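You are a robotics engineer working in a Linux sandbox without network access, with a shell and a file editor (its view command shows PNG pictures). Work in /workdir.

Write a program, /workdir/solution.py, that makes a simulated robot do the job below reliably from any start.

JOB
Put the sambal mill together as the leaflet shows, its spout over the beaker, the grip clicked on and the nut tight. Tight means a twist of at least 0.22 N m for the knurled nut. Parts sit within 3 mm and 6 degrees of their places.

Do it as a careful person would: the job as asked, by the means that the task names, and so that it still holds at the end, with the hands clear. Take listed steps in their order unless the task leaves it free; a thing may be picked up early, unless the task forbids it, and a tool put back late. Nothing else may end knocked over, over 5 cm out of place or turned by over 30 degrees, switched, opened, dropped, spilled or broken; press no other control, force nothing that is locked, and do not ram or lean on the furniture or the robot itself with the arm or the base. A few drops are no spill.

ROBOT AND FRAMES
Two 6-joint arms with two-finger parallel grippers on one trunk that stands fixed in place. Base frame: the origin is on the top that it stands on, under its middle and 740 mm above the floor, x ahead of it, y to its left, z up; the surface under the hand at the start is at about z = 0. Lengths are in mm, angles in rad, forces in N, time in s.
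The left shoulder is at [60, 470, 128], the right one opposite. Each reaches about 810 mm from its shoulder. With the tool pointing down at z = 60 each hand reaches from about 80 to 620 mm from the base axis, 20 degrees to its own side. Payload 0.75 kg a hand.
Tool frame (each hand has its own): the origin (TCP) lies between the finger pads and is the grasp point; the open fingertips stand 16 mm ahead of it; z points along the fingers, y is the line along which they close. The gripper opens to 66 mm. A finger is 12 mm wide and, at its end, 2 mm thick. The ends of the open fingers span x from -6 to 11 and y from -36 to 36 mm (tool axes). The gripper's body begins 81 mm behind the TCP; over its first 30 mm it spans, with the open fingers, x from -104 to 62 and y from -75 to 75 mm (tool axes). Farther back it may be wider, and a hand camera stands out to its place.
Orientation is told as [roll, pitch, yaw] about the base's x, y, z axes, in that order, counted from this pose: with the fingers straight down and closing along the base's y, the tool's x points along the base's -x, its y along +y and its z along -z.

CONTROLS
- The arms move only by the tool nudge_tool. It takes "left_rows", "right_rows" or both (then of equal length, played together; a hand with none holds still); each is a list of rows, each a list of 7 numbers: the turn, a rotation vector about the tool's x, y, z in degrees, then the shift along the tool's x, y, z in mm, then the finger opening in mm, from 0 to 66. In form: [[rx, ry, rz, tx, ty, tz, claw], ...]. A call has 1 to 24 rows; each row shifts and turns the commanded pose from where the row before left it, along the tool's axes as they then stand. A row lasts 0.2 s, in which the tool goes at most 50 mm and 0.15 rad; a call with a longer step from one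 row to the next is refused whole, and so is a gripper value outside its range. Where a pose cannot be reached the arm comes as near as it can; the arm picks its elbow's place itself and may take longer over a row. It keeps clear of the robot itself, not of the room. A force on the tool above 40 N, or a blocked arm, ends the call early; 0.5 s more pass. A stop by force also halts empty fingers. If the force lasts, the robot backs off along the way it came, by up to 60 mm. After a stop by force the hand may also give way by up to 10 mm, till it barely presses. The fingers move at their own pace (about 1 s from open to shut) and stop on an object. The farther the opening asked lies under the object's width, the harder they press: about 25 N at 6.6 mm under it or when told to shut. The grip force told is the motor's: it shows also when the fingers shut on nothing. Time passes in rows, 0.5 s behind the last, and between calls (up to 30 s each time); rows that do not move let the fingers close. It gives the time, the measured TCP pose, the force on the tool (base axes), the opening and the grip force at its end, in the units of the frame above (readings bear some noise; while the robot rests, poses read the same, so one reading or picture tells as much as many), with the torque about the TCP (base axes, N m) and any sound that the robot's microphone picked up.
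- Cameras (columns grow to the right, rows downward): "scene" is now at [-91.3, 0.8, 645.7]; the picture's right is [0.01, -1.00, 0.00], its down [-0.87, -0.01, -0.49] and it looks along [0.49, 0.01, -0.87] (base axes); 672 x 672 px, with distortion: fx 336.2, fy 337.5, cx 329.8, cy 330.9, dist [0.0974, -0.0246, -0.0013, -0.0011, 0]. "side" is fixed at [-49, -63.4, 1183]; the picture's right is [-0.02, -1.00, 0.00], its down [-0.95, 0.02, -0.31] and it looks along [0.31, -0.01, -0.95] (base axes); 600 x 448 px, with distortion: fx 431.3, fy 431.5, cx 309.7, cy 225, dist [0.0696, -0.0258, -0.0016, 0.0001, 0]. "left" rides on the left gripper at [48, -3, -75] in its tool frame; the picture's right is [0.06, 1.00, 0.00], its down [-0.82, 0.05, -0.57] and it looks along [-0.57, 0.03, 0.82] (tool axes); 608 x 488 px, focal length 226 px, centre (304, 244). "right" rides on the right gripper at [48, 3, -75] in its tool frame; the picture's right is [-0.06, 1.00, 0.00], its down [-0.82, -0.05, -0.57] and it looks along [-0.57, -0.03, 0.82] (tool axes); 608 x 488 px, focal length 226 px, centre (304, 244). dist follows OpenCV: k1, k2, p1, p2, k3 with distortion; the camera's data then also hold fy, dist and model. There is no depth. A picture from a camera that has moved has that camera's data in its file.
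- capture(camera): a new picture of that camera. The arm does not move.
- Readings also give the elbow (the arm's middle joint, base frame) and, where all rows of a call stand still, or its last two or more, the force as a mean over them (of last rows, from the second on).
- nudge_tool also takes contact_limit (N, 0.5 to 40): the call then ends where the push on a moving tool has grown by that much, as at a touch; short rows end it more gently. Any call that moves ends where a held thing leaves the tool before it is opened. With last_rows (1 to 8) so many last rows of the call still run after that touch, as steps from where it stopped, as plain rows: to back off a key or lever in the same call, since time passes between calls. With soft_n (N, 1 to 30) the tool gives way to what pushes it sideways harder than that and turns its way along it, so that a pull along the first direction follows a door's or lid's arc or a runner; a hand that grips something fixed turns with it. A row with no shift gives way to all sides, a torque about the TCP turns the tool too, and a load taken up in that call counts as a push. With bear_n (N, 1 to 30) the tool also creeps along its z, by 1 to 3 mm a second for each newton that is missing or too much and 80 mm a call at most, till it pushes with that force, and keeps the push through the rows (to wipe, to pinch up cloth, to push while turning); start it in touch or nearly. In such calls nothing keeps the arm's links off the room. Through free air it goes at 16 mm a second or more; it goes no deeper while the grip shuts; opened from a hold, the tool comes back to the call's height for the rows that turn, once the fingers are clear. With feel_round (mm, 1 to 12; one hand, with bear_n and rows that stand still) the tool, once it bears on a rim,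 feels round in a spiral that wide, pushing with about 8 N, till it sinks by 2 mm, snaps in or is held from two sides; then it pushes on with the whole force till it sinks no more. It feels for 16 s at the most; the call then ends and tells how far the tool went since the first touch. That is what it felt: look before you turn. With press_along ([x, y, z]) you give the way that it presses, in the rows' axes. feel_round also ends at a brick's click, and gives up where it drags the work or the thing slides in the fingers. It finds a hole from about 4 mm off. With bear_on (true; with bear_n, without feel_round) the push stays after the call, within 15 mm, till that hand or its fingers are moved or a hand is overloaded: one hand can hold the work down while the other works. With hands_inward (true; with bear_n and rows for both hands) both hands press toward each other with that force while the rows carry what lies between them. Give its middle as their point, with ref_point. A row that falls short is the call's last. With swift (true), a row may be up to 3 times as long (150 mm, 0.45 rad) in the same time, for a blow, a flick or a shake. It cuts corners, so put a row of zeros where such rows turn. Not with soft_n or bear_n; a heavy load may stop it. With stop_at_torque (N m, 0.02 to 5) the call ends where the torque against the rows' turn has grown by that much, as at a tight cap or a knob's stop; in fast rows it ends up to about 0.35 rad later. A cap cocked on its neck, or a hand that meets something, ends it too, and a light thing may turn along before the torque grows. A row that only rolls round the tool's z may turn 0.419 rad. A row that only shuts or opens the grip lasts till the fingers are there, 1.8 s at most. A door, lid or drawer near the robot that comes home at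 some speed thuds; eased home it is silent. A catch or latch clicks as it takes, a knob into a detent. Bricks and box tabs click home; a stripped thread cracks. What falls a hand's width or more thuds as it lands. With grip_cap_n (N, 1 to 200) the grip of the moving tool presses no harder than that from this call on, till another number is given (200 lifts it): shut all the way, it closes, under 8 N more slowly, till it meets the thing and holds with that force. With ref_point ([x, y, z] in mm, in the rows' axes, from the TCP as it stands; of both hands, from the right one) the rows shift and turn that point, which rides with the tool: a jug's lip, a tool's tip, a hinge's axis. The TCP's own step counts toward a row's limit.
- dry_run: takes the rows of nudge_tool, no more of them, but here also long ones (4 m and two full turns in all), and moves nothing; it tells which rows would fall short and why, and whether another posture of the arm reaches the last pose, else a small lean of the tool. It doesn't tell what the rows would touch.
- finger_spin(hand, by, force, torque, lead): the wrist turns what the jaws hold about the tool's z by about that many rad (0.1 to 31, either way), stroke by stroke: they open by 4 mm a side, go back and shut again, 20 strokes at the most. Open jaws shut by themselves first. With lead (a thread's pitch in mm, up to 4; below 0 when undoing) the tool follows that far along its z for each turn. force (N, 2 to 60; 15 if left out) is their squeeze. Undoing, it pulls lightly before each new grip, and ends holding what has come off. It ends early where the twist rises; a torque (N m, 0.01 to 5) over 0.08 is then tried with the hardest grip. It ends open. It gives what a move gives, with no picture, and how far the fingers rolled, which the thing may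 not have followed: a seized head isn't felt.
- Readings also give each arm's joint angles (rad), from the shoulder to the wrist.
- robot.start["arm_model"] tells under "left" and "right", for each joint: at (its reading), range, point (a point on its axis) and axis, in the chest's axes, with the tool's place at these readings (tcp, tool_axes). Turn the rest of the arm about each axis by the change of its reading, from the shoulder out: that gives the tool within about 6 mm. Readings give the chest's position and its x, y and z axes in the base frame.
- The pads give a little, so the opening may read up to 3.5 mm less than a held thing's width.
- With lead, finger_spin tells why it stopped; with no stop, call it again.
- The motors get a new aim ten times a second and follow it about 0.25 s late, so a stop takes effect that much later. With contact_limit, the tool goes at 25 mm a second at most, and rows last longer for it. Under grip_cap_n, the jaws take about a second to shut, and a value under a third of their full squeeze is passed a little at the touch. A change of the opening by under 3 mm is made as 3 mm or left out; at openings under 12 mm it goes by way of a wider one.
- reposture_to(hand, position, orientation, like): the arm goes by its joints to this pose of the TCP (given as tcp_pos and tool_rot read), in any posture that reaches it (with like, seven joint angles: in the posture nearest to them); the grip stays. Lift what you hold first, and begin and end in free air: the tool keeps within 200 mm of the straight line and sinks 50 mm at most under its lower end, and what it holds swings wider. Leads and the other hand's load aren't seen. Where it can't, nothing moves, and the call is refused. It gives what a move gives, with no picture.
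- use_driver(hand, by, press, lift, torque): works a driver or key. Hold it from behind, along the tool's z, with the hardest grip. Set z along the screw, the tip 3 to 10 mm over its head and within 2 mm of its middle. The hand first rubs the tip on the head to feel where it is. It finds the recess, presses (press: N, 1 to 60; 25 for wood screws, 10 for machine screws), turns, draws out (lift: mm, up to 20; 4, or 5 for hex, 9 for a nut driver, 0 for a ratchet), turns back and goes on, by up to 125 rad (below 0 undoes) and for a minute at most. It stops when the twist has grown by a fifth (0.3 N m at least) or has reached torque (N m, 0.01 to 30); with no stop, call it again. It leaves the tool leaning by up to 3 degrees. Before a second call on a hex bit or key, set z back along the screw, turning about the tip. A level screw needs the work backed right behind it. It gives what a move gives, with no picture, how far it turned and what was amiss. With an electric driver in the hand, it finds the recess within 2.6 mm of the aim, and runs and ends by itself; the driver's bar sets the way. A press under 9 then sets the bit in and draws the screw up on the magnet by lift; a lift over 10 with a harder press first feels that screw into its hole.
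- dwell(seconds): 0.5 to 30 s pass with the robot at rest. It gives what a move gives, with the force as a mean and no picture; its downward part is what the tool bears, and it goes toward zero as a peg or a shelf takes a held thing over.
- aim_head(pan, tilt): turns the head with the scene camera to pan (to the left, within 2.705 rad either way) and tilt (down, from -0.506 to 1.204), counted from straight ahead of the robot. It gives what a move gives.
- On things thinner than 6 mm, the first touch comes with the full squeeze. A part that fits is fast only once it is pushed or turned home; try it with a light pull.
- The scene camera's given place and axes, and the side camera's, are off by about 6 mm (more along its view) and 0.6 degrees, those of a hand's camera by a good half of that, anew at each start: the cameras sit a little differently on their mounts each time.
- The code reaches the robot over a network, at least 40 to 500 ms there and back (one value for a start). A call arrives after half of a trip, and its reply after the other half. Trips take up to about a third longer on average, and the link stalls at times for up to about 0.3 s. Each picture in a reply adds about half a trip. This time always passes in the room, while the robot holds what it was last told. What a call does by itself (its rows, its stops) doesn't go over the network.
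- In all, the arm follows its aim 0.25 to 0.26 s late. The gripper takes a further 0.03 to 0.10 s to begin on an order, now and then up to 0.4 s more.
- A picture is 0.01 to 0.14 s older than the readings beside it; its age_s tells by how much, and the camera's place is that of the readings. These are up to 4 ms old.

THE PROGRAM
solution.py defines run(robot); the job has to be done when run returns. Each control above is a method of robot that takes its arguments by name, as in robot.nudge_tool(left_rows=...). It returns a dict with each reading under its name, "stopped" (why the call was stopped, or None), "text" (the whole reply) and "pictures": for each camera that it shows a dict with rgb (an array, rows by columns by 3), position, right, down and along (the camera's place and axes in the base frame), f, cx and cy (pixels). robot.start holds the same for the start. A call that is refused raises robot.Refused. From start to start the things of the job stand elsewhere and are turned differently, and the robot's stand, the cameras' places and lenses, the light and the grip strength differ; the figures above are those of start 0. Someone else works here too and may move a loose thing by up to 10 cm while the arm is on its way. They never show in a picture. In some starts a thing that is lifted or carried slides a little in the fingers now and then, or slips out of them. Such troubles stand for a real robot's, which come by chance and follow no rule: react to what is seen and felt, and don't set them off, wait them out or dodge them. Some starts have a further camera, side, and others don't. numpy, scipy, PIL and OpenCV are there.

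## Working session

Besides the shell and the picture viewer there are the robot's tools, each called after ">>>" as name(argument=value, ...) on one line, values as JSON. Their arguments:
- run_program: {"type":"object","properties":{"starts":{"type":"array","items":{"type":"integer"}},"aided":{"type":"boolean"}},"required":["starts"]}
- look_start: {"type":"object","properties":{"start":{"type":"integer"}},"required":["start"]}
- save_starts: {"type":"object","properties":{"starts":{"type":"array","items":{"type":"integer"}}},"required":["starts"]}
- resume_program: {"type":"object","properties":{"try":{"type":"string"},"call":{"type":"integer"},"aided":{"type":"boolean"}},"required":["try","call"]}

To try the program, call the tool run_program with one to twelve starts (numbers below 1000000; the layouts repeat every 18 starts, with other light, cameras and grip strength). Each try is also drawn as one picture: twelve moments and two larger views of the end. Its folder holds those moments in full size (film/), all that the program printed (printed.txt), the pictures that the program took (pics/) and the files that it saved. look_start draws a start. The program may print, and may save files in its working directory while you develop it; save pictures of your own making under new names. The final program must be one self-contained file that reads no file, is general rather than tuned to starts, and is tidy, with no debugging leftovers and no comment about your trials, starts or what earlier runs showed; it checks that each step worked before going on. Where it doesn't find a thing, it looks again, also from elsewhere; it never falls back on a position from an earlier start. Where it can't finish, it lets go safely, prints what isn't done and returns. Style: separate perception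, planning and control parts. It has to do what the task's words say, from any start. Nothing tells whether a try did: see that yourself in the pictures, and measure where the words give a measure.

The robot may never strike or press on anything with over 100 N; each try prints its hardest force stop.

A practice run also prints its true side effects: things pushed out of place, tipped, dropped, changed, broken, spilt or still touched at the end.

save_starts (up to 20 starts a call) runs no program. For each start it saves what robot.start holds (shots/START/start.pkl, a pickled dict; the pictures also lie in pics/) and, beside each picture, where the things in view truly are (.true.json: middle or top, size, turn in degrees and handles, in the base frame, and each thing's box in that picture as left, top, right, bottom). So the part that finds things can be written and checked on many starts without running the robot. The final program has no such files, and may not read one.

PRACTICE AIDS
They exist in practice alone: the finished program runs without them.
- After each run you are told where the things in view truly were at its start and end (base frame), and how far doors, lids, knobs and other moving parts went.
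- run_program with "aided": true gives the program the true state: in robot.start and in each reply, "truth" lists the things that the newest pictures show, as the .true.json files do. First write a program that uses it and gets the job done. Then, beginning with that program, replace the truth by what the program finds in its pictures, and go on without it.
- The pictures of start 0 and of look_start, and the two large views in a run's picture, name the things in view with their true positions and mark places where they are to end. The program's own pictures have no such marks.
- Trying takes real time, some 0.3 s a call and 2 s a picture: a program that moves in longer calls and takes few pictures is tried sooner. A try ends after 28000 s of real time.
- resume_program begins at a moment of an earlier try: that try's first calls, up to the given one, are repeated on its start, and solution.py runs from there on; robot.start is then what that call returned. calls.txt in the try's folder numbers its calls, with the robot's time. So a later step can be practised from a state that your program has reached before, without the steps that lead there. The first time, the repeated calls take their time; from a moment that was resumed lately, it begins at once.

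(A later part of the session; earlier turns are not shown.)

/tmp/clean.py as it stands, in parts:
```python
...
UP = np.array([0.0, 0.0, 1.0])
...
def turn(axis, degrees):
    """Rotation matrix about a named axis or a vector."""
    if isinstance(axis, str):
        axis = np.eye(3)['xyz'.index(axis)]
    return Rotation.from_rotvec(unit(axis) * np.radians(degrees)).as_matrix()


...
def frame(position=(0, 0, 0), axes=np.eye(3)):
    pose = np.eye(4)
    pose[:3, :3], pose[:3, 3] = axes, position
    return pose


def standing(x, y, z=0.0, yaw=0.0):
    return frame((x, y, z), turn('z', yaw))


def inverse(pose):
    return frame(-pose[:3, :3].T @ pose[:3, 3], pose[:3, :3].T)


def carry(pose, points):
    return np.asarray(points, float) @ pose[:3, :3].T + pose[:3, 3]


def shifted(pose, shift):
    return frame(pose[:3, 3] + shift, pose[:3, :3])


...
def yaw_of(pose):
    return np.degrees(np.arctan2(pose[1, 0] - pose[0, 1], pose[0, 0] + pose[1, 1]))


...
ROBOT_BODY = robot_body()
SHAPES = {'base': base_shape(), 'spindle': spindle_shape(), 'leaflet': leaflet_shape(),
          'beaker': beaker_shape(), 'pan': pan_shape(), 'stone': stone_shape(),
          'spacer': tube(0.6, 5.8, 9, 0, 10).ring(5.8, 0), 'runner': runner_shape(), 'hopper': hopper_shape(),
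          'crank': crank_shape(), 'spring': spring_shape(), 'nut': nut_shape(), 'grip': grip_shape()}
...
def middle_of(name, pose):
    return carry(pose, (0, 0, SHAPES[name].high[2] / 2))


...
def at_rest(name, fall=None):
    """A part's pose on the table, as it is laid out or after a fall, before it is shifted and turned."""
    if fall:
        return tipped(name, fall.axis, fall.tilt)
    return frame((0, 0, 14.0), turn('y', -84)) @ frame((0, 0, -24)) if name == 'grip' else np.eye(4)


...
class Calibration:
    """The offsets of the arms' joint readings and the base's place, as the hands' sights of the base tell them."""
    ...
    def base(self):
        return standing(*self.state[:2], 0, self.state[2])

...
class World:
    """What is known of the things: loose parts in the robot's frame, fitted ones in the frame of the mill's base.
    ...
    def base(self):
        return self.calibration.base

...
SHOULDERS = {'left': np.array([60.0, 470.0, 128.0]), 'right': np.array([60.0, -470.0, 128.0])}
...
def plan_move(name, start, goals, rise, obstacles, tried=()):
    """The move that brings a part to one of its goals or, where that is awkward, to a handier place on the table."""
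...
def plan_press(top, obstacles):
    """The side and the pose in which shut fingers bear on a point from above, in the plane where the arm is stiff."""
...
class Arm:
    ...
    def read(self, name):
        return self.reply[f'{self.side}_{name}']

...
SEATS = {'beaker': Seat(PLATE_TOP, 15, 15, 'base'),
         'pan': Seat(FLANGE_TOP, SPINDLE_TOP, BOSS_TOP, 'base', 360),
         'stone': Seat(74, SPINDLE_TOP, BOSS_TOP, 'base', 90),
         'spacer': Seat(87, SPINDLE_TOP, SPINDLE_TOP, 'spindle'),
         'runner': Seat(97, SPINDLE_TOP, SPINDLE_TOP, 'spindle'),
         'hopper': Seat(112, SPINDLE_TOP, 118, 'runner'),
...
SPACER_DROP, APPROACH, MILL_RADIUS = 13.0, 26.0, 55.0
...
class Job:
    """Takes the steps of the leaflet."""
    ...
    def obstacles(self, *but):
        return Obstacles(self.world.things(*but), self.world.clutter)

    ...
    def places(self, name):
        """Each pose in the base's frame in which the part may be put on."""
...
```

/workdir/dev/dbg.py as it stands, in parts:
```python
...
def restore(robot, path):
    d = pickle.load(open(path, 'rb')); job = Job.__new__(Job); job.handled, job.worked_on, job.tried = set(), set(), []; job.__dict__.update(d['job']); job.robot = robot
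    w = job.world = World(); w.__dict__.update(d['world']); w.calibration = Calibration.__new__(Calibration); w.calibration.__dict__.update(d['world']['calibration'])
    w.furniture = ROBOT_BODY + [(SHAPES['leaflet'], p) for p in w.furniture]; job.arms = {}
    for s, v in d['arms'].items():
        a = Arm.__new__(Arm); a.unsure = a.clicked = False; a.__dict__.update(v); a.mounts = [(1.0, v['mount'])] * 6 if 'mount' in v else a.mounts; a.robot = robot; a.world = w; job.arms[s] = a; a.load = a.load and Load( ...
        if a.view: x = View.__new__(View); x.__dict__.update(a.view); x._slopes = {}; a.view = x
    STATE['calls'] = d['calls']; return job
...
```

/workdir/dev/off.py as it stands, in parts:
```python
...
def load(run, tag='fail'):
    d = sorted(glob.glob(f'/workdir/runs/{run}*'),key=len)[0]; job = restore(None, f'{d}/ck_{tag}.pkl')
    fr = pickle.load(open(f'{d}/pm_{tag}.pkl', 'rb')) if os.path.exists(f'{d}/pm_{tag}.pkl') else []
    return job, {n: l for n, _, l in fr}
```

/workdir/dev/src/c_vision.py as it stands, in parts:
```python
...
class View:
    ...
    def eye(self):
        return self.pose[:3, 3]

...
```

View /workdir/v/a.png

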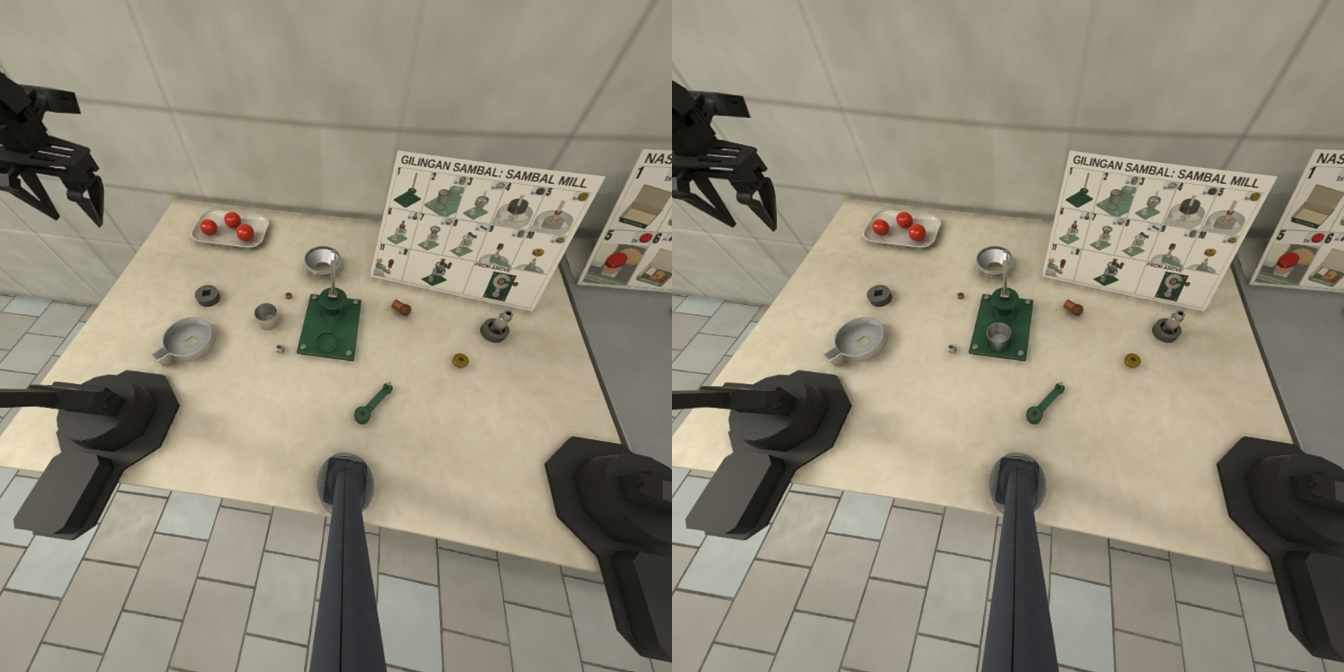

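```bash
cd /workdir/dev; cat off.py | head -30; python - <<'E'
exec(open('/workdir/dev/off.py').read())
import collections
P=collections.defaultdict(list); D=[]
for s in range(18):
    L=pickle.load(open(f'lay{s}.pkl','rb')); b=L['base'][:2,3]
    print(s,b.round(),round(yaw_of(L['base'])),None if L.get('leaflet') is None else (L['leaflet'][:2,3]-b).round())
    M={n:middle_of(n,L[n])[:2] for n in SEATS if L.get(n) is not None}
    for n,m in M.items(): P[n].append(np.r_[m,m-b,min(np.linalg.norm(m-sh[:2]) for sh in SHOULDERS.values()),np.linalg.norm(m)])
    cl={n:carry(L[n],SHAPES[n].cloud)[:,:2] for n in M}; cl['base']=carry(L['base'],SHAPES['base'].cloud)[:,:2]
    D.append(min(cKDTree(cl[a]).query(cl[c])[0].min() for a in cl for c in cl if a<c))
for n,p in P.items(): print(n,np.min(p,0).round(),np.max(p,0).round())
print(np.round(D))
E
```

```text
"""offline: job, frames = load('031')"""
exec(open('/workdir/dev/tools.py').read())
exec(open('/workdir/dev/dbg.py').read())
def say(*a, level=1): print(*a) if level < 2 else None
def show(*a, **k): pass
def load(run, tag='fail'):
    d = sorted(glob.glob(f'/workdir/runs/{run}*'),key=len)[0]; job = restore(None, f'{d}/ck_{tag}.pkl')
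    fr = pickle.load(open(f'{d}/pm_{tag}.pkl', 'rb')) if os.path.exists(f'{d}/pm_{tag}.pkl') else []
    return job, {n: l for n, _, l in fr}
0 [341.  30.] 0 [ 182. -294.]
1 [291. -20.] 0 [ 183. -241.]
2 [291. -20.] 0 [ 173. -228.]
3 [391.  80.] 0 [ 198. -247.]
4 [141.  30.] 0 [ 168. -165.]
5 [291.  30.] 0 [ 187. -282.]
6 [341.  30.] 0 [ 176. -304.]
7 [291. -20.] 0 [ 172. -276.]
8 [391. -20.] 0 [ 176. -231.]
9 [191.  30.] 0 [  88. -342.]
10 [391.  80.] 0 None
11 [391. -20.] 0 [ 179. -252.]
12 [241.  30.] 0 [ 176. -249.]
13 [341. -20.] 0 [ 187. -253.]
14 [291.  80.] 0 [ 155. -170.]
15 [291.  80.] 0 [ 156. -264.]
16 [241.  30.] 0 [ 167. -219.]
17 [391. -20.] 0 [ 129. -275.]
beaker [  44.  117. -197.   97.  151.  134.] [484. 434. 124. 432. 448. 583.]
pan [ 185.   38. -134.   58.  206.  247.] [524. 483. 197. 403. 590. 597.]
stone [  36. -147. -276. -177.  161.  114.] [402. 439. 111. 359. 560. 573.]
spacer [  36.   51. -209.   42.  170.  141.] [505. 336. 179. 356. 570. 554.]
runner [  49. -400. -249. -398.  194.  128.] [479. 119. 106.  39. 572. 557.]
hopper [  40. -276. -201. -311.  250.  192.] [543. 132. 182.  52. 656. 559.]
crank [  30. -440. -261. -420.  131.  137.] [ 351.  -21.   10. -101.  455.  523.]
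spring [   3. -141. -256. -121.  133.   81.] [528. 422. 181. 342. 642. 587.]
nut [  64. -408. -227. -438.  158.  105.] [423.  93. 132.  13. 577. 540.]
grip [-100. -394. -241. -424.  151.  147.] [498.  45. 119.  -9. 599. 528.]
[26. 28. 28.  5. 11. 39.  5.  0. 27. 10. 32.  0. 22. 37.  6. 32. 14. 30.]
```

```bash
cd /workdir/dev; ls ../shots; python - <<'E'
exec(open('/workdir/dev/off.py').read())
for d in sorted(glob.glob('/workdir/runs/04[47]_start*')):
    job=restore(None,d+'/ck_find.pkl'); L=pickle.load(open(d+'/log.pkl','rb'))
    tr=[t for e in L for t in (e[2].get('truth') or []) if t['name']=='leaflet']
    tr={tuple(np.round(t['centre'])):t['yaw'] for t in tr}
    f=job.world.furniture[len(ROBOT_BODY):]
    print(d[14:],int(d.split('start')[1])%18,[(carry(p,(0,0,150)).round(),round(yaw_of(p))) for _,p in f],[(list(map(int,k)),v) for k,v in tr.items()])
E
```

```text
0
1
10
11
12
13
14
15
16
17
2
3
4
5
6
7
8
9
044_start17 17 [(array([ 591., -305.,  136.]), -7)] [([616, -287, 133], -97.0)]
044_start28 10 [(array([ 574., -229.,  138.]), -8)] [([597, -227, 133], -99.0)]
044_start29 11 [(array([ 644., -266.,  136.]), -1)] [([661, -281, 133], -91.0)]
044_start31 13 [(array([ 604., -268.,  142.]), 0)] [([625, -270, 133], -90.0)]
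044_start34 16 [(array([ 488., -175.,  133.]), 5)] [([513, -188, 133], -86.0)]
044_start37 1 [(array([ 555., -268.,  132.]), 0)] [([577, -265, 133], -90.0)]
044_start38 2 [(array([ 538., -259.,  141.]), 2)] [([564, -247, 133], -88.0)]
044_start39 3 [(array([ 649., -169.,  131.]), 0)] [([675, -170, 133], -90.0)]
044_start40 4 [(array([ 387., -144.,  137.]), 0)] [([411, -148, 133], -91.0), ([425, -805, 133], -90.0)]
044_start41 5 [(array([ 555., -252.,  133.]), 2)] [([572, -252, 133], -89.0)]
044_start42 6 [(array([ 591., -250.,  138.]), 2)] [([611, -268, 133], -89.0)]
044_start5 5 [(array([ 547., -256.,  133.]), 2)] [([572, -252, 133], -89.0)]
047_start43 7 [(array([ 541., -291.,  134.]), 1)] [([559, -291, 133], -89.0)]
047_start44 8 [(array([ 655., -249.,  129.]), 3)] [([668, -252, 133], -88.0)]
047_start45 9 [(array([ 357., -304.,  139.]), -1)] [([389, -306, 133], -92.0), ([475, -805, 133], -90.0)]
047_start46 10 [(array([ 568., -224.,  141.]), -7)] [([598, -226, 133], -99.0)]
047_start47 11 [(array([ 637., -285.,  139.]), -2)] [([661, -281, 133], -91.0)]
047_start48 12 [(array([ 494., -221.,  120.]), 1)] [([518, -216, 133], -90.0)]
047_start50 14 [(array([526., -86., 140.]), 5)] [([552, -86, 133], -87.0)]
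047_start51 15 [(array([ 519., -186.,  142.]), -4)] [([536, -195, 133], -96.0), ([575, -755, 133], -90.0)]
047_start54 0 [(array([ 604., -265.,  131.]), -1)] [([625, -262, 133], -91.0)]
047_start55 1 [(array([ 557., -251.,  134.]), 1)] [([577, -265, 133], -90.0)]
047_start56 2 [(array([ 529., -247.,  135.]), 2)] [([564, -247, 133], -88.0)]
047_start57 3 [(array([ 655., -167.,  146.]), 1)] [([675, -170, 133], -90.0)]
```

```bash
cd /workdir/dev; cat > pl3.py <<'E'
exec(open('/workdir/dev/off.py').read())
def say(*a,**k): pass
def layout(seed):
    r=np.random.default_rng(seed); b=standing(r.choice([191,241,291,341,391,391,291]),r.choice([-20,30,80]))
    leaf=standing(b[0,3]+r.uniform(150,200),b[1,3]+r.uniform(-320,-165),0,r.uniform(-8,5))@frame(axes=turn('y',26))
    pts=[carry(b,SHAPES['base'].cloud)[:,:2],carry(leaf,SHAPES['leaflet'].cloud)[:,:2]]+[carry(p,s.cloud)[:,:2] for s,p in (ROBOT_BODY[0],*ROBOT_BODY[2:])]
    L={}
    for n in SEATS:
        left=n in ('beaker','pan','stone','spacer','spring')
        while True:
            d=np.array([r.uniform(-275,200),r.uniform(-150,430) if left and r.random()<.15 else r.uniform(40,430) if left else r.uniform(-430,50)])
            p=standing(*(b[:2,3]+d),0,r.uniform(0,360))@at_rest(n); c=carry(p,SHAPES[n].cloud)[:,:2]
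            m=middle_of(n,p)[:2]
            if np.linalg.norm(m)>590 or m[0]<0 or np.linalg.norm(m)<85 or min(np.linalg.norm(m-s[:2]) for s in SHOULDERS.values())<130: continue
            if cKDTree(np.vstack(pts)).query(c)[0].min()>r.choice([8,25,25,25]) and not any(SHAPES[k].low[0]<q[0]<SHAPES[k].high[0] and SHAPES[k].low[1]<q[1]<SHAPES[k].high[1] for k,P in [('base',b),*L.items()] for q in [carry(inverse(P),np.r_[m,5])]): break
        L[n]=p; pts.append(c)
    return b,leaf,L
def make(s):
    b,leaf,L=layout(s); job=Job.__new__(Job); w=job.world=World()
    w.calibration=Calibration(b); w.fitted={'base':np.eye(4),'spindle':np.eye(4)}; w.furniture.append((SHAPES['leaflet'],leaf)); w.loose=L
    return job
def one(s):
    job=make(s); w=job.world; out=f'{w.base[:2,3]}'; t0=time.time()
    for n,seat in SEATS.items():
        fall=SPACER_DROP*(n=='spacer'); goals=[(0.0,shifted(w.base@p,UP*fall)) for p in job.places(n)]
        try:
            for k in range(4):
                m=plan_move(n,w.loose[n],goals,seat.entry+APPROACH+6-seat.height-fall,job.obstacles(n)); w.loose[n]=m.goal
                out+=f' {n[:3]}:{m.side[0]}{m.cost:.0f}'+('' if m.final else '>')
                if m.final: break
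            w.fitted[n]=inverse(w.base)@shifted(m.goal,-UP*fall)
        except Trouble as e: out+=f' {n[:3]}:FAIL{middle_of(n,w.loose[n])[:2].round()}'; w.fitted[n]=job.places(n)[0]
        w.loose.pop(n,None)
    try: side,p=plan_press(carry(w.base@w.fitted['grip'],UP*48),job.obstacles())
    except Trouble: out+=' press:FAIL'
    print(s,'%.0fs'%(time.time()-t0),out,flush=True)
if __name__=='__main__':
    for s in range(int(sys.argv[1]),int(sys.argv[2])): one(s)
E
(nohup nice -n 19 python pl3.py 0 120 > /tmp/pl3.txt 2>&1 &) ; sleep 100; cat /tmp/pl3.txt
```

```text
0 3s [391.  30.] bea:l0 pan:l2 sto:l2 spa:l1 run:r1 hop:l1 cra:r2 spr:l2 nut:r2 gri:r1
1 2s [341.  30.] bea:l1 pan:l1 sto:l2 spa:l1 run:r1 hop:r1 cra:r2 spr:l1 nut:r1 gri:l2
2 2s [391. -20.] bea:l0 pan:l2 sto:l3 spa:l2 run:r2 hop:r1 cra:l1 spr:l2 nut:r1 gri:r2
3 2s [391. -20.] bea:l1 pan:l2 sto:l3 spa:l2 run:r1 hop:r1 cra:r3 spr:l2 nut:r1 gri:r2
4 4s [391.  80.] bea:l0 pan:l1 sto:l2 spa:l1 run:r1> run:l1 hop:l2 cra:l2 spr:l1 nut:r3 gri:r2
5 4s [391.  80.] bea:l0 pan:l1 sto:l2 spa:l1 run:r1> run:l1 hop:r3 cra:l2 spr:l1 nut:l1 gri:r1
6 2s [341.  30.] bea:l0 pan:l1 sto:l2 spa:l1 run:r1 hop:r1 cra:r1 spr:l1 nut:r1 gri:r2
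7 3s [291.  30.] bea:l0 pan:l2 sto:l2 spa:l1 run:r1 hop:r1 cra:r2 spr:l1 nut:r1 gri:l2
8 2s [391. -20.] bea:l1 pan:l2 sto:l3 spa:l2 run:r1 hop:r1 cra:r2 spr:r2 nut:r1 gri:r3
9 3s [291.  80.] bea:l0 pan:l1 sto:l2 spa:l1 run:l1 hop:r1 cra:r4 spr:l3 nut:l1 gri:r4
10 5s [391.  80.] bea:l0 pan:l1 sto:l2 spa:l1 run:r1> run:l1 hop:l2 cra:r4 spr:l1 nut:r3 gri:l1
11 4s [191. -20.] bea:l1 pan:l1 sto:r2> sto:r2 spa:l1 run:r1 hop:r1 cra:r1 spr:l1 nut:r1 gri:r2
12 2s [391. -20.] bea:l1 pan:l1 sto:r3 spa:l2 run:r1 hop:r1 cra:r2 spr:l2 nut:r2 gri:r1
13 3s [291.  80.] bea:l0 pan:l1 sto:l2 spa:l1 run:l1 hop:l1 cra:r3 spr:l1 nut:r2 gri:r1
14 3s [241.  80.] bea:l1 pan:l1 sto:l2 spa:l1 run:r1 hop:r2 cra:r3 spr:l1 nut:r3 gri:r1
15 6s [291.  80.] bea:l0 pan:l1 sto:l2 spa:l1 run:r1 hop:r1 cra:r3 spr:l1 nut:l2 gri:r5> gri:r2
16 3s [341.  30.] bea:l1 pan:l1 sto:l2 spa:l1 run:l1 hop:r1 cra:r2 spr:l2 nut:r1 gri:r2> gri:l1
17 2s [391.  80.] bea:l0 pan:l1 sto:l2 spa:l1 run:l1 hop:l3 cra:r4 spr:l1 nut:r3 gri:l1
18 5s [291.  30.] bea:l0 pan:l2 sto:l2 spa:l1 run:l1 hop:r1 cra:r1 spr:l1 nut:r3> nut:r1 gri:r1
19 2s [391.  30.] bea:l1 pan:l2 sto:l2 spa:l1 run:r1 hop:r1 cra:l1 spr:l2 nut:l1 gri:FAIL[531.  -0.]
20 3s [291. -20.] bea:l1 pan:l1 sto:l2 spa:l1 run:r1 hop:r1 cra:r1 spr:l2 nut:r1 gri:r1
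21 3s [291.  80.] bea:l0 pan:l1 sto:l2 spa:l1 run:l1 hop:r1 cra:r3 spr:l1 nut:l1 gri:r1
22 2s [391.  30.] bea:l0 pan:l1 sto:l2 spa:l1 run:r2 hop:r1 cra:l2 spr:l2 nut:l1 gri:r2
23 3s [191.  80.] bea:l1 pan:l1 sto:l2 spa:l1 run:r1 hop:r1 cra:r1 spr:l2 nut:r1 gri:r4
24 3s [291. -20.] bea:l1 pan:l1 sto:l2 spa:l2 run:r1 hop:r1 cra:r1 spr:l1 nut:r2 gri:r1
25 2s [341. -20.] bea:l1 pan:l4 sto:l2 spa:l2 run:r1 hop:r1 cra:r2 spr:l2 nut:r1 gri:r2
26 3s [291.  30.] bea:l0 pan:l1 sto:l2 spa:l1 run:l1 hop:r1 cra:r1 spr:l2 nut:l3 gri:r2
27 3s [191.  80.] bea:l1 pan:l1 sto:l2 spa:l1 run:r1 hop:r1 cra:r2 spr:l2 nut:r1 gri:r3
28 3s [391.  80.] bea:l0 pan:l1 sto:l2 spa:l1 run:r2> run:l2 hop:l1 cra:l1 spr:l1 nut:l1 gri:r4
29 4s [291. -20.] bea:l1 pan:l2 sto:l2 spa:l1 run:r1 hop:r1 cra:r1 spr:l2 nut:l2 gri:r1> gri:r1
```

>>> run_program(starts=[59,60,61,62,63,64,66,67,68,69,70,71], aided=true)

```text
start 59: the program ran to its end; ended at 1596 s after 909 calls; force stops 0; side effects: none; picture: runs/048_start59/film.png
truly, at the start (base frame, mm): steel beaker middle [320.0, 423.0, 23.0], turned -179.0 degrees; spouted catch pan middle [402.0, 174.0, 14.0], turned -126.0 degrees; grooved bed stone middle [180.0, 363.0, 11.0], turned 73.0 degrees; brass spacer middle [82.0, 115.0, 5.0], turned 81.0 degrees; runner stone middle [166.0, -150.0, 40.0], turned 83.0 degrees; mill hopper middle [289.0, -212.0, 23.0], turned 156.0 degrees; crank arm middle [58.0, -284.0, 18.0], turned -153.0 degrees; pressure spring middle [48.0, 65.0, 9.0], turned -97.0 degrees; knurled nut middle [406.0, -202.0, 8.0], turned -60.0 degrees; wooden crank grip middle [171.0, -277.0, 14.0], turned 44.0 degrees; tomato middle [536.0, 335.0, 25.0], turned -10.0 degrees; leaflet middle [572.0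, -252.0, 133.0], turned -89.0 degrees
truly, at the end (base frame, mm): steel beaker middle [200.0, 30.0, 33.0], turned 76.0 degrees; spouted catch pan middle [278.0, 31.0, 84.0], turned -92.0 degrees; grooved bed stone middle [291.0, 30.0, 85.0], turned -180.0 degrees; brass spacer middle [291.0, 30.0, 92.0], turned 73.0 degrees; runner stone middle [291.0, 30.0, 137.0], turned 143.0 degrees; mill hopper middle [291.0, 31.0, 135.0], turned 129.0 degrees; crank arm middle [322.0, 6.0, 181.0], turned -39.0 degrees; pressure spring middle [291.0, 31.0, 190.0], turned -60.0 degrees; knurled nut middle [291.0, 30.0, 206.0], turned -118.0 degrees; wooden crank grip middle [357.0, -23.0, 199.0], turned -75.0 degrees; tomato middle [541.0, 450.0, 24.0], turned -90.0 degrees; tomato middle [536.0, 335.0, 25.0], turned -10.0 degrees; enamel plate middle [561.0, 390.0, 8.0], turned -90.0 degrees; tomato middle [586.0, 390.0, 25.0], turned -50.0 degrees; leaflet middle [572.0, -252.0, 133.0], turned -89.0 degrees
Setback: the beaker is not where it was.
Setback: the beaker is not where it was.
Setback: the beaker is not where it was.
Setback: the beaker is not where it was.
[833] TWIST [0.37 0.4 0.46 0.45 0.43]
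find@23 beaker@114 pan@175 stone@234 spacer@289 runner@348 hopper@404 crank@474 spring@522 nut@564 tighten@833 grip@886 click@906

start 60: the program ran to its end; ended at 1446 s after 894 calls; force stops 0; side effects: none; picture: runs/048_start60/film.png
truly, at the start (base frame, mm): steel beaker middle [144.0, 241.0, 23.0], turned -92.0 degrees; spouted catch pan middle [426.0, 147.0, 14.0], turned 47.0 degrees; grooved bed stone middle [277.0, 263.0, 11.0], turned 93.0 degrees; brass spacer middle [375.0, 301.0, 5.0], turned 9.0 degrees; runner stone middle [216.0, -354.0, 40.0], turned -74.0 degrees; mill hopper middle [356.0, -158.0, 23.0], turned 172.0 degrees; crank arm middle [124.0, -158.0, 18.0], turned 149.0 degrees; pressure spring middle [489.0, 324.0, 9.0], turned 15.0 degrees; knurled nut middle [230.0, -233.0, 8.0], turned -58.0 degrees; wooden crank grip middle [460.0, -259.0, 14.0], turned 33.0 degrees; leaflet middle [611.0, -268.0, 133.0], turned -89.0 degrees; tomato middle [591.0, 450.0, 24.0], turned -90.0 degrees; tomato middle [586.0, 335.0, 25.0], turned -10.0 degrees
truly, at the end (base frame, mm): steel beaker middle [249.0, 31.0, 33.0], turned -125.0 degrees; spouted catch pan middle [328.0, 30.0, 84.0], turned -90.0 degrees; grooved bed stone middle [341.0, 30.0, 85.0], turned 90.0 degrees; brass spacer middle [341.0, 30.0, 92.0], turned -86.0 degrees; runner stone middle [341.0, 30.0, 137.0], turned 128.0 degrees; mill hopper middle [341.0, 30.0, 135.0], turned 151.0 degrees; crank arm middle [356.0, 66.0, 181.0], turned 67.0 degrees; pressure spring middle [340.0, 30.0, 190.0], turned -50.0 degrees; knurled nut middle [341.0, 30.0, 206.0], turned -165.0 degrees; wooden crank grip middle [374.0, 108.0, 199.0], turned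 -109.0 degrees; tomato middle [591.0, 450.0, 24.0], turned -90.0 degrees; leaflet middle [611.0, -268.0, 133.0], turned -89.0 degrees; tomato middle [586.0, 335.0, 25.0], turned -10.0 degrees
Setback: the runner has slipped out of the fingers.
[814] TWIST [0.59 0.57 0.55 0.54 0.54]
find@24 beaker@66 pan@127 stone@185 spacer@237 runner@323 hopper@377 crank@436 spring@489 nut@535 tighten@814 grip@869 click@891

start 61: the program ran to its end; ended at 1392 s after 916 calls; force stops 0; side effects: none; picture: runs/048_start61/film.png
truly, at the start (base frame, mm): steel beaker middle [151.0, 129.0, 23.0], turned -70.0 degrees; spouted catch pan middle [464.0, 26.0, 14.0], turned 6.0 degrees; grooved bed stone middle [54.0, 100.0, 11.0], turned -170.0 degrees; brass spacer middle [470.0, 198.0, 5.0], turned 71.0 degrees; runner stone middle [91.0, -145.0, 40.0], turned -87.0 degrees; mill hopper middle [307.0, -233.0, 23.0], turned -136.0 degrees; crank arm middle [61.0, -303.0, 18.0], turned 67.0 degrees; pressure spring middle [357.0, 100.0, 9.0], turned -119.0 degrees; knurled nut middle [406.0, -356.0, 8.0], turned -43.0 degrees; wooden crank grip middle [245.0, -114.0, 14.0], turned -96.0 degrees; leaflet middle [559.0, -291.0, 133.0], turned -89.0 degrees; tomato middle [541.0, 400.0, 24.0], turned -90.0 degrees; tomato middle [536.0, 285.0, 25.0], turned -10.0 degrees; enamel plate middle [561.0, 340.0, 8.0], turned -90.0 degrees; tomato middle [586.0, 340.0, 25.0], turned -50.0 degrees
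truly, at the end (base frame, mm): steel beaker middle [198.0, -21.0, 33.0], turned -101.0 degrees; spouted catch pan middle [278.0, -20.0, 84.0], turned -91.0 degrees; grooved bed stone middle [291.0, -19.0, 85.0], turned 0.0 degrees; brass spacer middle [291.0, -20.0, 92.0], turned -24.0 degrees; runner stone middle [291.0, -20.0, 137.0], turned -72.0 degrees; mill hopper middle [292.0, -20.0, 135.0], turned -80.0 degrees; crank arm middle [253.0, -12.0, 181.0], turned 167.0 degrees; pressure spring middle [292.0, -21.0, 190.0], turned -109.0 degrees; knurled nut middle [291.0, -20.0, 206.0], turned -27.0 degrees; wooden crank grip middle [208.0, -2.0, 199.0], turned -90.0 degrees; leaflet middle [559.0, -291.0, 133.0], turned -89.0 degrees; tomato middle [541.0, 400.0, 24.0], turned -90.0 degrees; tomato middle [536.0, 285.0, 25.0], turned -10.0 degrees; enamel plate middle [561.0, 340.0, 8.0], turned -90.0 degrees; tomato middle [586.0, 340.0, 25.0], turned -50.0 degrees
Setback: the pan is not where it was.
[802] TWIST [0.4 0.45 0.44 0.43 0.43]
find@26 beaker@66 pan@144 stone@204 spacer@263 runner@324 hopper@379 crank@438 spring@489 nut@533 tighten@802 grip@892 click@913

start 62: the program ran to its end; ended at 1603 s after 914 calls; force stops 0; side effects: none; picture: runs/048_start62/film.png
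truly, at the start (base frame, mm): steel beaker middle [484.0, 325.0, 23.0], turned 108.0 degrees; spouted catch pan middle [458.0, 160.0, 14.0], turned -176.0 degrees; grooved bed stone middle [174.0, 8.0, 11.0], turned -31.0 degrees; brass spacer middle [293.0, 265.0, 5.0], turned -154.0 degrees; runner stone middle [324.0, -197.0, 40.0], turned 12.0 degrees; mill hopper middle [454.0, -195.0, 23.0], turned -166.0 degrees; crank arm middle [188.0, -252.0, 18.0], turned 42.0 degrees; pressure spring middle [528.0, 30.0, 9.0], turned -143.0 degrees; knurled nut middle [378.0, -338.0, 8.0], turned 25.0 degrees; wooden crank grip middle [498.0, -76.0, 14.0], turned -12.0 degrees; tomato middle [641.0, 400.0, 24.0], turned -90.0 degrees; tomato middle [636.0, 285.0, 25.0], turned -10.0 degrees; enamel plate middle [661.0, 340.0, 8.0], turned -90.0 degrees; tomato middle [686.0, 340.0, 25.0], turned -50.0 degrees; leaflet middle [668.0, -252.0, 133.0], turned -88.0 degrees
truly, at the end (base frame, mm): steel beaker middle [299.0, -20.0, 33.0], turned 33.0 degrees; spouted catch pan middle [379.0, -19.0, 84.0], turned -91.0 degrees; grooved bed stone middle [391.0, -20.0, 85.0], turned -1.0 degrees; runner stone middle [391.0, -20.0, 137.0], turned 120.0 degrees; mill hopper middle [391.0, -20.0, 135.0], turned -120.0 degrees; crank arm middle [352.0, -20.0, 181.0], turned 180.0 degrees; pressure spring middle [392.0, -21.0, 190.0], turned -146.0 degrees; knurled nut middle [391.0, -20.0, 206.0], turned 60.0 degrees; wooden crank grip middle [306.0, -20.0, 199.0], turned -85.0 degrees
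Setback: the runner has slipped out of the fingers.
[798] TWIST [0.38 0.39 0.32 0.29 0.35 0.33]
find@25 beaker@66 pan@125 stone@187 spacer@245 runner@305 hopper@361 crank@420 spring@470 nut@511 tighten@798 grip@891 click@911

start 63: the program ran to its end; ended at 1430 s after 932 calls; force stops 0; side effects: none; picture: runs/048_start63/film.png
truly, at the start (base frame, mm): steel beaker middle [315.0, 434.0, 23.0], turned 64.0 degrees; spouted catch pan middle [173.0, 160.0, 14.0], turned -68.0 degrees; grooved bed stone middle [197.0, -147.0, 11.0], turned 32.0 degrees; brass spacer middle [353.0, 233.0, 5.0], turned -155.0 degrees; runner stone middle [79.0, -101.0, 40.0], turned -98.0 degrees; mill hopper middle [373.0, 73.0, 23.0], turned 87.0 degrees; crank arm middle [61.0, -235.0, 18.0], turned -99.0 degrees; pressure spring middle [3.0, 201.0, 9.0], turned 177.0 degrees; knurled nut middle [227.0, -280.0, 8.0], turned -174.0 degrees; wooden crank grip middle [121.0, -331.0, 14.0], turned 19.0 degrees; leaflet middle [389.0, -306.0, 133.0], turned -92.0 degrees; tomato middle [441.0, 450.0, 24.0], turned -90.0 degrees; tomato middle [486.0, 390.0, 25.0], turned -50.0 degrees; tomato middle [436.0, 335.0, 25.0], turned -10.0 degrees; enamel plate middle [461.0, 390.0, 8.0], turned -90.0 degrees
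truly, at the end (base frame, mm): steel beaker middle [99.0, 29.0, 33.0], turned 64.0 degrees; spouted catch pan middle [179.0, 30.0, 84.0], turned -91.0 degrees; grooved bed stone middle [191.0, 30.0, 85.0], turned -179.0 degrees; brass spacer middle [191.0, 30.0, 92.0], turned 130.0 degrees; runner stone middle [191.0, 30.0, 137.0], turned 171.0 degrees; mill hopper middle [191.0, 29.0, 135.0], turned 62.0 degrees; crank arm middle [177.0, 66.0, 181.0], turned 110.0 degrees; pressure spring middle [191.0, 29.0, 190.0], turned 141.0 degrees; knurled nut middle [191.0, 30.0, 206.0], turned -122.0 degrees; wooden crank grip middle [161.0, 109.0, 199.0], turned -145.0 degrees; leaflet middle [389.0, -306.0, 133.0], turned -92.0 degrees; tomato middle [441.0, 450.0, 24.0], turned -90.0 degrees; tomato middle [436.0, 335.0, 25.0], turned -10.0 degrees; tomato middle [486.0, 390.0, 25.0], turned -50.0 degrees; enamel plate middle [461.0, 390.0, 8.0], turned -90.0 degrees; leaflet middle [475.0, -805.0, 133.0], turned -90.0 degrees
Setback: the beaker is not where it was.
[805] TWIST [0.33 0.35 0.36 0.35 0.42]
find@24 beaker@78 pan@138 stone@200 spacer@255 runner@319 hopper@374 crank@436 spring@492 nut@539 tighten@805 grip@907 click@929

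start 64: the program ran to its end; ended at 687 s after 343 calls; force stops 0; side effects: none; picture: runs/048_start64/film.png
truly, at the start (base frame, mm): steel beaker middle [342.0, 240.0, 23.0], turned -105.0 degrees; spouted catch pan middle [247.0, 416.0, 14.0], turned -126.0 degrees; grooved bed stone middle [393.0, 417.0, 11.0], turned -162.0 degrees; brass spacer middle [432.0, 207.0, 5.0], turned 32.0 degrees; runner stone middle [394.0, -318.0, 40.0], turned 102.0 degrees; mill hopper middle [543.0, 132.0, 23.0], turned 37.0 degrees; crank arm middle [167.0, -44.0, 18.0], turned -36.0 degrees; pressure spring middle [265.0, 190.0, 9.0], turned -19.0 degrees; knurled nut middle [298.0, -232.0, 8.0], turned -104.0 degrees; wooden crank grip middle [429.0, -95.0, 14.0], turned 55.0 degrees; leaflet middle [598.0, -226.0, 133.0], turned -99.0 degrees
truly, at the end (base frame, mm): steel beaker middle [299.0, 81.0, 33.0], turned -138.0 degrees; spouted catch pan middle [379.0, 81.0, 84.0], turned -93.0 degrees; grooved bed stone middle [391.0, 80.0, 85.0], turned 91.0 degrees; brass spacer middle [391.0, 80.0, 92.0], turned 10.0 degrees; runner stone middle [394.0, -318.0, 40.0], turned 102.0 degrees; mill hopper middle [543.0, 132.0, 23.0], turned 37.0 degrees; crank arm middle [167.0, -44.0, 18.0], turned -36.0 degrees; pressure spring middle [265.0, 190.0, 9.0], turned -19.0 degrees; knurled nut middle [298.0, -232.0, 8.0], turned -104.0 degrees; wooden crank grip middle [429.0, -95.0, 14.0], turned 55.0 degrees; leaflet middle [598.0, -226.0, 133.0], turned -99.0 degrees
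Setback: neither arm can get at the pan.
Setback: the pan is not where it seemed to be.
Setback: the runner is not where it was.
Setback: the runner is not where it was.
Setback: the runner is not where it was.
Setback: the runner is not where it was.
Setback: the runner is not where it was.
Setback: the runner is not where it was.
Setback: the runner is not where it was.
Setback: the runner is not where it was.
Setback: the runner is not where it was.
Setback: the runner is not where it was.
[343] persist:2336 Hopeless(Trouble('the runner is not where it was'))
find@25 beaker@65 pan@143 stone@202 spacer@258

start 66: the program ran to its end; ended at 1434 s after 897 calls; force stops 0; side effects: none; picture: runs/048_start66/film.png
truly, at the start (base frame, mm): steel beaker middle [44.0, 127.0, 23.0], turned 116.0 degrees; spouted catch pan middle [295.0, 233.0, 14.0], turned 75.0 degrees; grooved bed stone middle [166.0, 284.0, 11.0], turned -87.0 degrees; brass spacer middle [72.0, 276.0, 5.0], turned 107.0 degrees; runner stone middle [333.0, -97.0, 40.0], turned -174.0 degrees; mill hopper middle [40.0, -221.0, 23.0], turned 170.0 degrees; crank arm middle [185.0, -113.0, 18.0], turned -63.0 degrees; pressure spring middle [304.0, 348.0, 9.0], turned -15.0 degrees; knurled nut middle [259.0, -242.0, 8.0], turned -63.0 degrees; wooden crank grip middle [312.0, -394.0, 14.0], turned -159.0 degrees; leaflet middle [518.0, -216.0, 133.0], turned -90.0 degrees; tomato middle [486.0, 335.0, 25.0], turned -10.0 degrees
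truly, at the end (base frame, mm): steel beaker middle [150.0, 31.0, 33.0], turned 116.0 degrees; spouted catch pan middle [228.0, 31.0, 84.0], turned -90.0 degrees; grooved bed stone middle [241.0, 30.0, 85.0], turned 1.0 degrees; brass spacer middle [241.0, 30.0, 92.0], turned -171.0 degrees; runner stone middle [241.0, 30.0, 137.0], turned 147.0 degrees; mill hopper middle [242.0, 30.0, 135.0], turned -162.0 degrees; crank arm middle [239.0, -9.0, 181.0], turned -94.0 degrees; pressure spring middle [242.0, 31.0, 190.0], turned -110.0 degrees; knurled nut middle [241.0, 30.0, 206.0], turned 177.0 degrees; wooden crank grip middle [236.0, -55.0, 199.0], turned -74.0 degrees; tomato middle [491.0, 450.0, 24.0], turned -90.0 degrees; tomato middle [486.0, 335.0, 25.0], turned -10.0 degrees; tomato middle [536.0, 390.0, 25.0], turned -50.0 degrees; enamel plate middle [511.0, 390.0, 8.0], turned -90.0 degrees; leaflet middle [518.0, -216.0, 133.0], turned -90.0 degrees
[786] TWIST [0.41 0.41 0.39 0.37 0.39]
find@27 beaker@67 pan@128 stone@186 spacer@241 runner@302 hopper@358 crank@418 spring@468 nut@515 tighten@786 grip@876 click@894

start 67: the program ran to its end; ended at 1359 s after 881 calls; force stops 0; side effects: none; picture: runs/048_start67/film.png
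truly, at the start (base frame, mm): steel beaker middle [263.0, 370.0, 23.0], turned 49.0 degrees; spouted catch pan middle [376.0, 153.0, 14.0], turned -25.0 degrees; grooved bed stone middle [198.0, 222.0, 11.0], turned 103.0 degrees; brass spacer middle [505.0, 228.0, 5.0], turned 74.0 degrees; runner stone middle [388.0, -400.0, 40.0], turned 112.0 degrees; mill hopper middle [434.0, -187.0, 23.0], turned 8.0 degrees; crank arm middle [201.0, -177.0, 18.0], turned -173.0 degrees; pressure spring middle [85.0, 25.0, 9.0], turned 46.0 degrees; knurled nut middle [421.0, -302.0, 8.0], turned 118.0 degrees; wooden crank grip middle [295.0, -390.0, 14.0], turned 91.0 degrees; leaflet middle [625.0, -270.0, 133.0], turned -90.0 degrees; tomato middle [591.0, 400.0, 24.0], turned -90.0 degrees
truly, at the end (base frame, mm): steel beaker middle [250.0, -19.0, 33.0], turned -43.0 degrees; spouted catch pan middle [328.0, -20.0, 84.0], turned -88.0 degrees; grooved bed stone middle [341.0, -20.0, 85.0], turned -178.0 degrees; brass spacer middle [341.0, -20.0, 92.0], turned -5.0 degrees; runner stone middle [341.0, -20.0, 137.0], turned -134.0 degrees; mill hopper middle [341.0, -20.0, 135.0], turned -8.0 degrees; crank arm middle [331.0, 18.0, 181.0], turned 105.0 degrees; pressure spring middle [340.0, -21.0, 190.0], turned 101.0 degrees; knurled nut middle [341.0, -20.0, 206.0], turned 61.0 degrees; wooden crank grip middle [319.0, 62.0, 199.0], turned -145.0 degrees; tomato middle [591.0, 400.0, 24.0], turned -90.0 degrees
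Setback: the hopper is not where it was.
[802] TWIST [0.45 0.33 0.33 0.33 0.41]
find@24 beaker@66 pan@127 stone@186 spacer@244 runner@305 hopper@379 crank@439 spring@489 nut@534 tighten@802 grip@856 click@878

start 68: the program ran to its end; ended at 1628 s after 964 calls; force stops 0; side effects: none; picture: runs/048_start68/film.png
truly, at the start (base frame, mm): steel beaker middle [181.0, 379.0, 23.0], turned 124.0 degrees; spouted catch pan middle [363.0, 485.0, 14.0], turned 101.0 degrees; grooved bed stone middle [326.0, 364.0, 11.0], turned 95.0 degrees; brass spacer middle [141.0, 122.0, 5.0], turned 143.0 degrees; runner stone middle [111.0, -84.0, 40.0], turned -19.0 degrees; mill hopper middle [336.0, -231.0, 23.0], turned 132.0 degrees; crank arm middle [170.0, -199.0, 18.0], turned -169.0 degrees; pressure spring middle [257.0, 422.0, 9.0], turned -4.0 degrees; knurled nut middle [338.0, -41.0, 8.0], turned -20.0 degrees; wooden crank grip middle [140.0, 45.0, 14.0], turned 76.0 degrees; tomato middle [536.0, 385.0, 25.0], turned -10.0 degrees; tomato middle [541.0, 500.0, 24.0], turned -90.0 degrees; tomato middle [586.0, 440.0, 25.0], turned -50.0 degrees; enamel plate middle [561.0, 440.0, 8.0], turned -90.0 degrees; paper rice parcel middle [366.0, -795.0, 24.0], turned -90.0 degrees
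truly, at the end (base frame, mm): steel beaker middle [200.0, 79.0, 33.0], turned 35.0 degrees; spouted catch pan middle [278.0, 80.0, 84.0], turned -89.0 degrees; grooved bed stone middle [291.0, 80.0, 85.0], turned 0.0 degrees; brass spacer middle [291.0, 80.0, 92.0], turned 129.0 degrees; runner stone middle [291.0, 80.0, 137.0], turned 39.0 degrees; mill hopper middle [292.0, 80.0, 135.0], turned -169.0 degrees; crank arm middle [261.0, 55.0, 181.0], turned -141.0 degrees; pressure spring middle [292.0, 80.0, 190.0], turned 20.0 degrees; knurled nut middle [291.0, 80.0, 206.0], turned -92.0 degrees; wooden crank grip middle [225.0, 27.0, 199.0], turned -72.0 degrees; tomato middle [541.0, 500.0, 24.0], turned -90.0 degrees; tomato middle [536.0, 385.0, 25.0], turned -10.0 degrees; enamel plate middle [561.0, 440.0, 8.0], turned -90.0 degrees; tomato middle [586.0, 440.0, 25.0], turned -50.0 degrees; paper rice parcel middle [366.0, -795.0, 24.0], turned -90.0 degrees
[848] TWIST [0.31 0.23 0.26 0.26 0.27 0.27 0.28 0.25 0.3 0.27 0.31 0.39]
find@23 beaker@62 pan@124 stone@186 spacer@242 runner@304 hopper@361 crank@425 spring@477 nut@521 tighten@848 grip@940 click@961

start 69: the program ran to its end; ended at 1642 s after 887 calls; force stops 0; side effects: none; picture: runs/048_start69/film.png
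truly, at the start (base frame, mm): steel beaker middle [213.0, 297.0, 23.0], turned 93.0 degrees; spouted catch pan middle [376.0, 305.0, 14.0], turned 79.0 degrees; grooved bed stone middle [368.0, 439.0, 11.0], turned 34.0 degrees; brass spacer middle [151.0, 217.0, 5.0], turned -87.0 degrees; runner stone middle [49.0, 119.0, 40.0], turned 174.0 degrees; mill hopper middle [283.0, -72.0, 23.0], turned 34.0 degrees; crank arm middle [67.0, -182.0, 18.0], turned -147.0 degrees; pressure spring middle [127.0, 355.0, 9.0], turned 104.0 degrees; knurled nut middle [394.0, 93.0, 8.0], turned 57.0 degrees; wooden crank grip middle [343.0, -186.0, 14.0], turned -146.0 degrees; leaflet middle [536.0, -195.0, 133.0], turned -96.0 degrees; tomato middle [536.0, 385.0, 25.0], turned -10.0 degrees; paper rice parcel middle [366.0, -795.0, 24.0], turned -90.0 degrees
truly, at the end (base frame, mm): steel beaker middle [198.0, 80.0, 33.0], turned 78.0 degrees; spouted catch pan middle [278.0, 80.0, 84.0], turned -90.0 degrees; grooved bed stone middle [291.0, 80.0, 85.0], turned 0.0 degrees; brass spacer middle [291.0, 80.0, 92.0], turned -50.0 degrees; runner stone middle [291.0, 80.0, 137.0], turned -97.0 degrees; mill hopper middle [292.0, 80.0, 135.0], turned 46.0 degrees; crank arm middle [286.0, 41.0, 181.0], turned -98.0 degrees; pressure spring middle [292.0, 81.0, 190.0], turned -37.0 degrees; knurled nut middle [291.0, 80.0, 206.0], turned 62.0 degrees; wooden crank grip middle [280.0, -4.0, 199.0], turned -166.0 degrees; tomato middle [541.0, 500.0, 24.0], turned -90.0 degrees; tomato middle [536.0, 385.0, 25.0], turned -10.0 degrees; enamel plate middle [561.0, 440.0, 8.0], turned -90.0 degrees; tomato middle [586.0, 440.0, 25.0], turned -50.0 degrees; paper rice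 parcel middle [366.0, -795.0, 24.0], turned -90.0 degrees; leaflet middle [536.0, -195.0, 133.0], turned -96.0 degrees
Setback: the crank has slipped out of the fingers.
[811] TWIST [0.3 0.32 0.3 0.3 0.34]
find@25 beaker@65 pan@126 stone@187 spacer@242 runner@302 hopper@356 crank@444 spring@498 nut@543 tighten@811 grip@864 click@884

start 70: the program ran to its end; ended at 1432 s after 856 calls; force stops 0; side effects: none; picture: runs/048_start70/film.png
truly, at the start (base frame, mm): steel beaker middle [313.0, 346.0, 23.0], turned 110.0 degrees; spouted catch pan middle [331.0, 191.0, 14.0], turned -3.0 degrees; grooved bed stone middle [193.0, 171.0, 11.0], turned -168.0 degrees; brass spacer middle [134.0, 317.0, 5.0], turned 114.0 degrees; runner stone middle [338.0, -15.0, 40.0], turned 70.0 degrees; mill hopper middle [123.0, -148.0, 23.0], turned -22.0 degrees; crank arm middle [104.0, -285.0, 18.0], turned 131.0 degrees; pressure spring middle [8.0, 255.0, 9.0], turned 173.0 degrees; knurled nut middle [216.0, -291.0, 8.0], turned -64.0 degrees; wooden crank grip middle [358.0, -191.0, 14.0], turned 6.0 degrees; leaflet middle [513.0, -188.0, 133.0], turned -86.0 degrees; tomato middle [486.0, 335.0, 25.0], turned -10.0 degrees
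truly, at the end (base frame, mm): steel beaker middle [150.0, 29.0, 33.0], turned 4.0 degrees; spouted catch pan middle [229.0, 30.0, 84.0], turned -90.0 degrees; grooved bed stone middle [241.0, 31.0, 85.0], turned 180.0 degrees; brass spacer middle [241.0, 30.0, 92.0], turned 173.0 degrees; runner stone middle [241.0, 30.0, 137.0], turned 114.0 degrees; mill hopper middle [241.0, 31.0, 135.0], turned -75.0 degrees; crank arm middle [257.0, -6.0, 181.0], turned -67.0 degrees; pressure spring middle [241.0, 31.0, 190.0], turned -86.0 degrees; knurled nut middle [241.0, 30.0, 206.0], turned -177.0 degrees; wooden crank grip middle [275.0, -48.0, 199.0], turned -75.0 degrees; tomato middle [491.0, 450.0, 24.0], turned -90.0 degrees; tomato middle [486.0, 335.0, 25.0], turned -10.0 degrees; tomato middle [536.0, 390.0, 25.0], turned -50.0 degrees; enamel plate middle [511.0, 390.0, 8.0], turned -90.0 degrees; leaflet middle [513.0, -188.0, 133.0], turned -86.0 degrees
Setback: the runner is not where it was.
[783] TWIST [0.31 0.32 0.39 0.38 0.36]
find@26 beaker@66 pan@125 stone@185 spacer@241 runner@308 hopper@363 crank@425 spring@474 nut@515 tighten@783 grip@835 click@853

start 71: the program ran to its end; ended at 1312 s after 887 calls; force stops 0; side effects: none; picture: runs/048_start71/film.png
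truly, at the start (base frame, mm): steel beaker middle [250.0, 200.0, 23.0], turned 152.0 degrees; spouted catch pan middle [399.0, 185.0, 14.0], turned 81.0 degrees; grooved bed stone middle [115.0, 243.0, 11.0], turned -127.0 degrees; brass spacer middle [330.0, 336.0, 5.0], turned -161.0 degrees; runner stone middle [142.0, -167.0, 40.0], turned 40.0 degrees; mill hopper middle [538.0, 20.0, 23.0], turned 23.0 degrees; crank arm middle [150.0, -341.0, 18.0], turned 119.0 degrees; pressure spring middle [277.0, 88.0, 9.0], turned 61.0 degrees; knurled nut middle [367.0, -174.0, 8.0], turned 61.0 degrees; wooden crank grip middle [450.0, -233.0, 14.0], turned 69.0 degrees; leaflet middle [616.0, -287.0, 133.0], turned -97.0 degrees
truly, at the end (base frame, mm): steel beaker middle [300.0, -19.0, 33.0], turned 106.0 degrees; spouted catch pan middle [379.0, -19.0, 84.0], turned -92.0 degrees; grooved bed stone middle [391.0, -20.0, 85.0], turned -180.0 degrees; runner stone middle [391.0, -20.0, 137.0], turned -17.0 degrees; mill hopper middle [392.0, -21.0, 135.0], turned 16.0 degrees; crank arm middle [362.0, -47.0, 181.0], turned -138.0 degrees; pressure spring middle [392.0, -20.0, 190.0], turned 82.0 degrees; knurled nut middle [391.0, -20.0, 206.0], turned -30.0 degrees; wooden crank grip middle [329.0, -77.0, 199.0], turned -165.0 degrees; leaflet middle [616.0, -287.0, 133.0], turned -97.0 degrees
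Setback: the beaker is not where it was.
[810] TWIST [0.42 0.45 0.44 0.49 0.48]
find@24 beaker@78 pan@141 stone@198 spacer@255 runner@317 hopper@372 crank@433 spring@484 nut@529 tighten@810 grip@864 click@884
```

```bash
cd /workdir/dev; wc -l /tmp/pl3.txt; grep FAIL /tmp/pl3.txt | sed 's/ [a-z]*:[lr][0-9]*>\?//g'; (nohup nice -n 19 python pl3.py 120 400 > /tmp/pl3b.txt 2>&1 &)
```

```text
120 /tmp/pl3.txt
19 2s [391.  30.] gri:FAIL[531.  -0.]
78 4s [391.  30.] gri:FAIL[494.  19.]
92 6s [341.  30.] cra:FAIL[513.  -2.]
```

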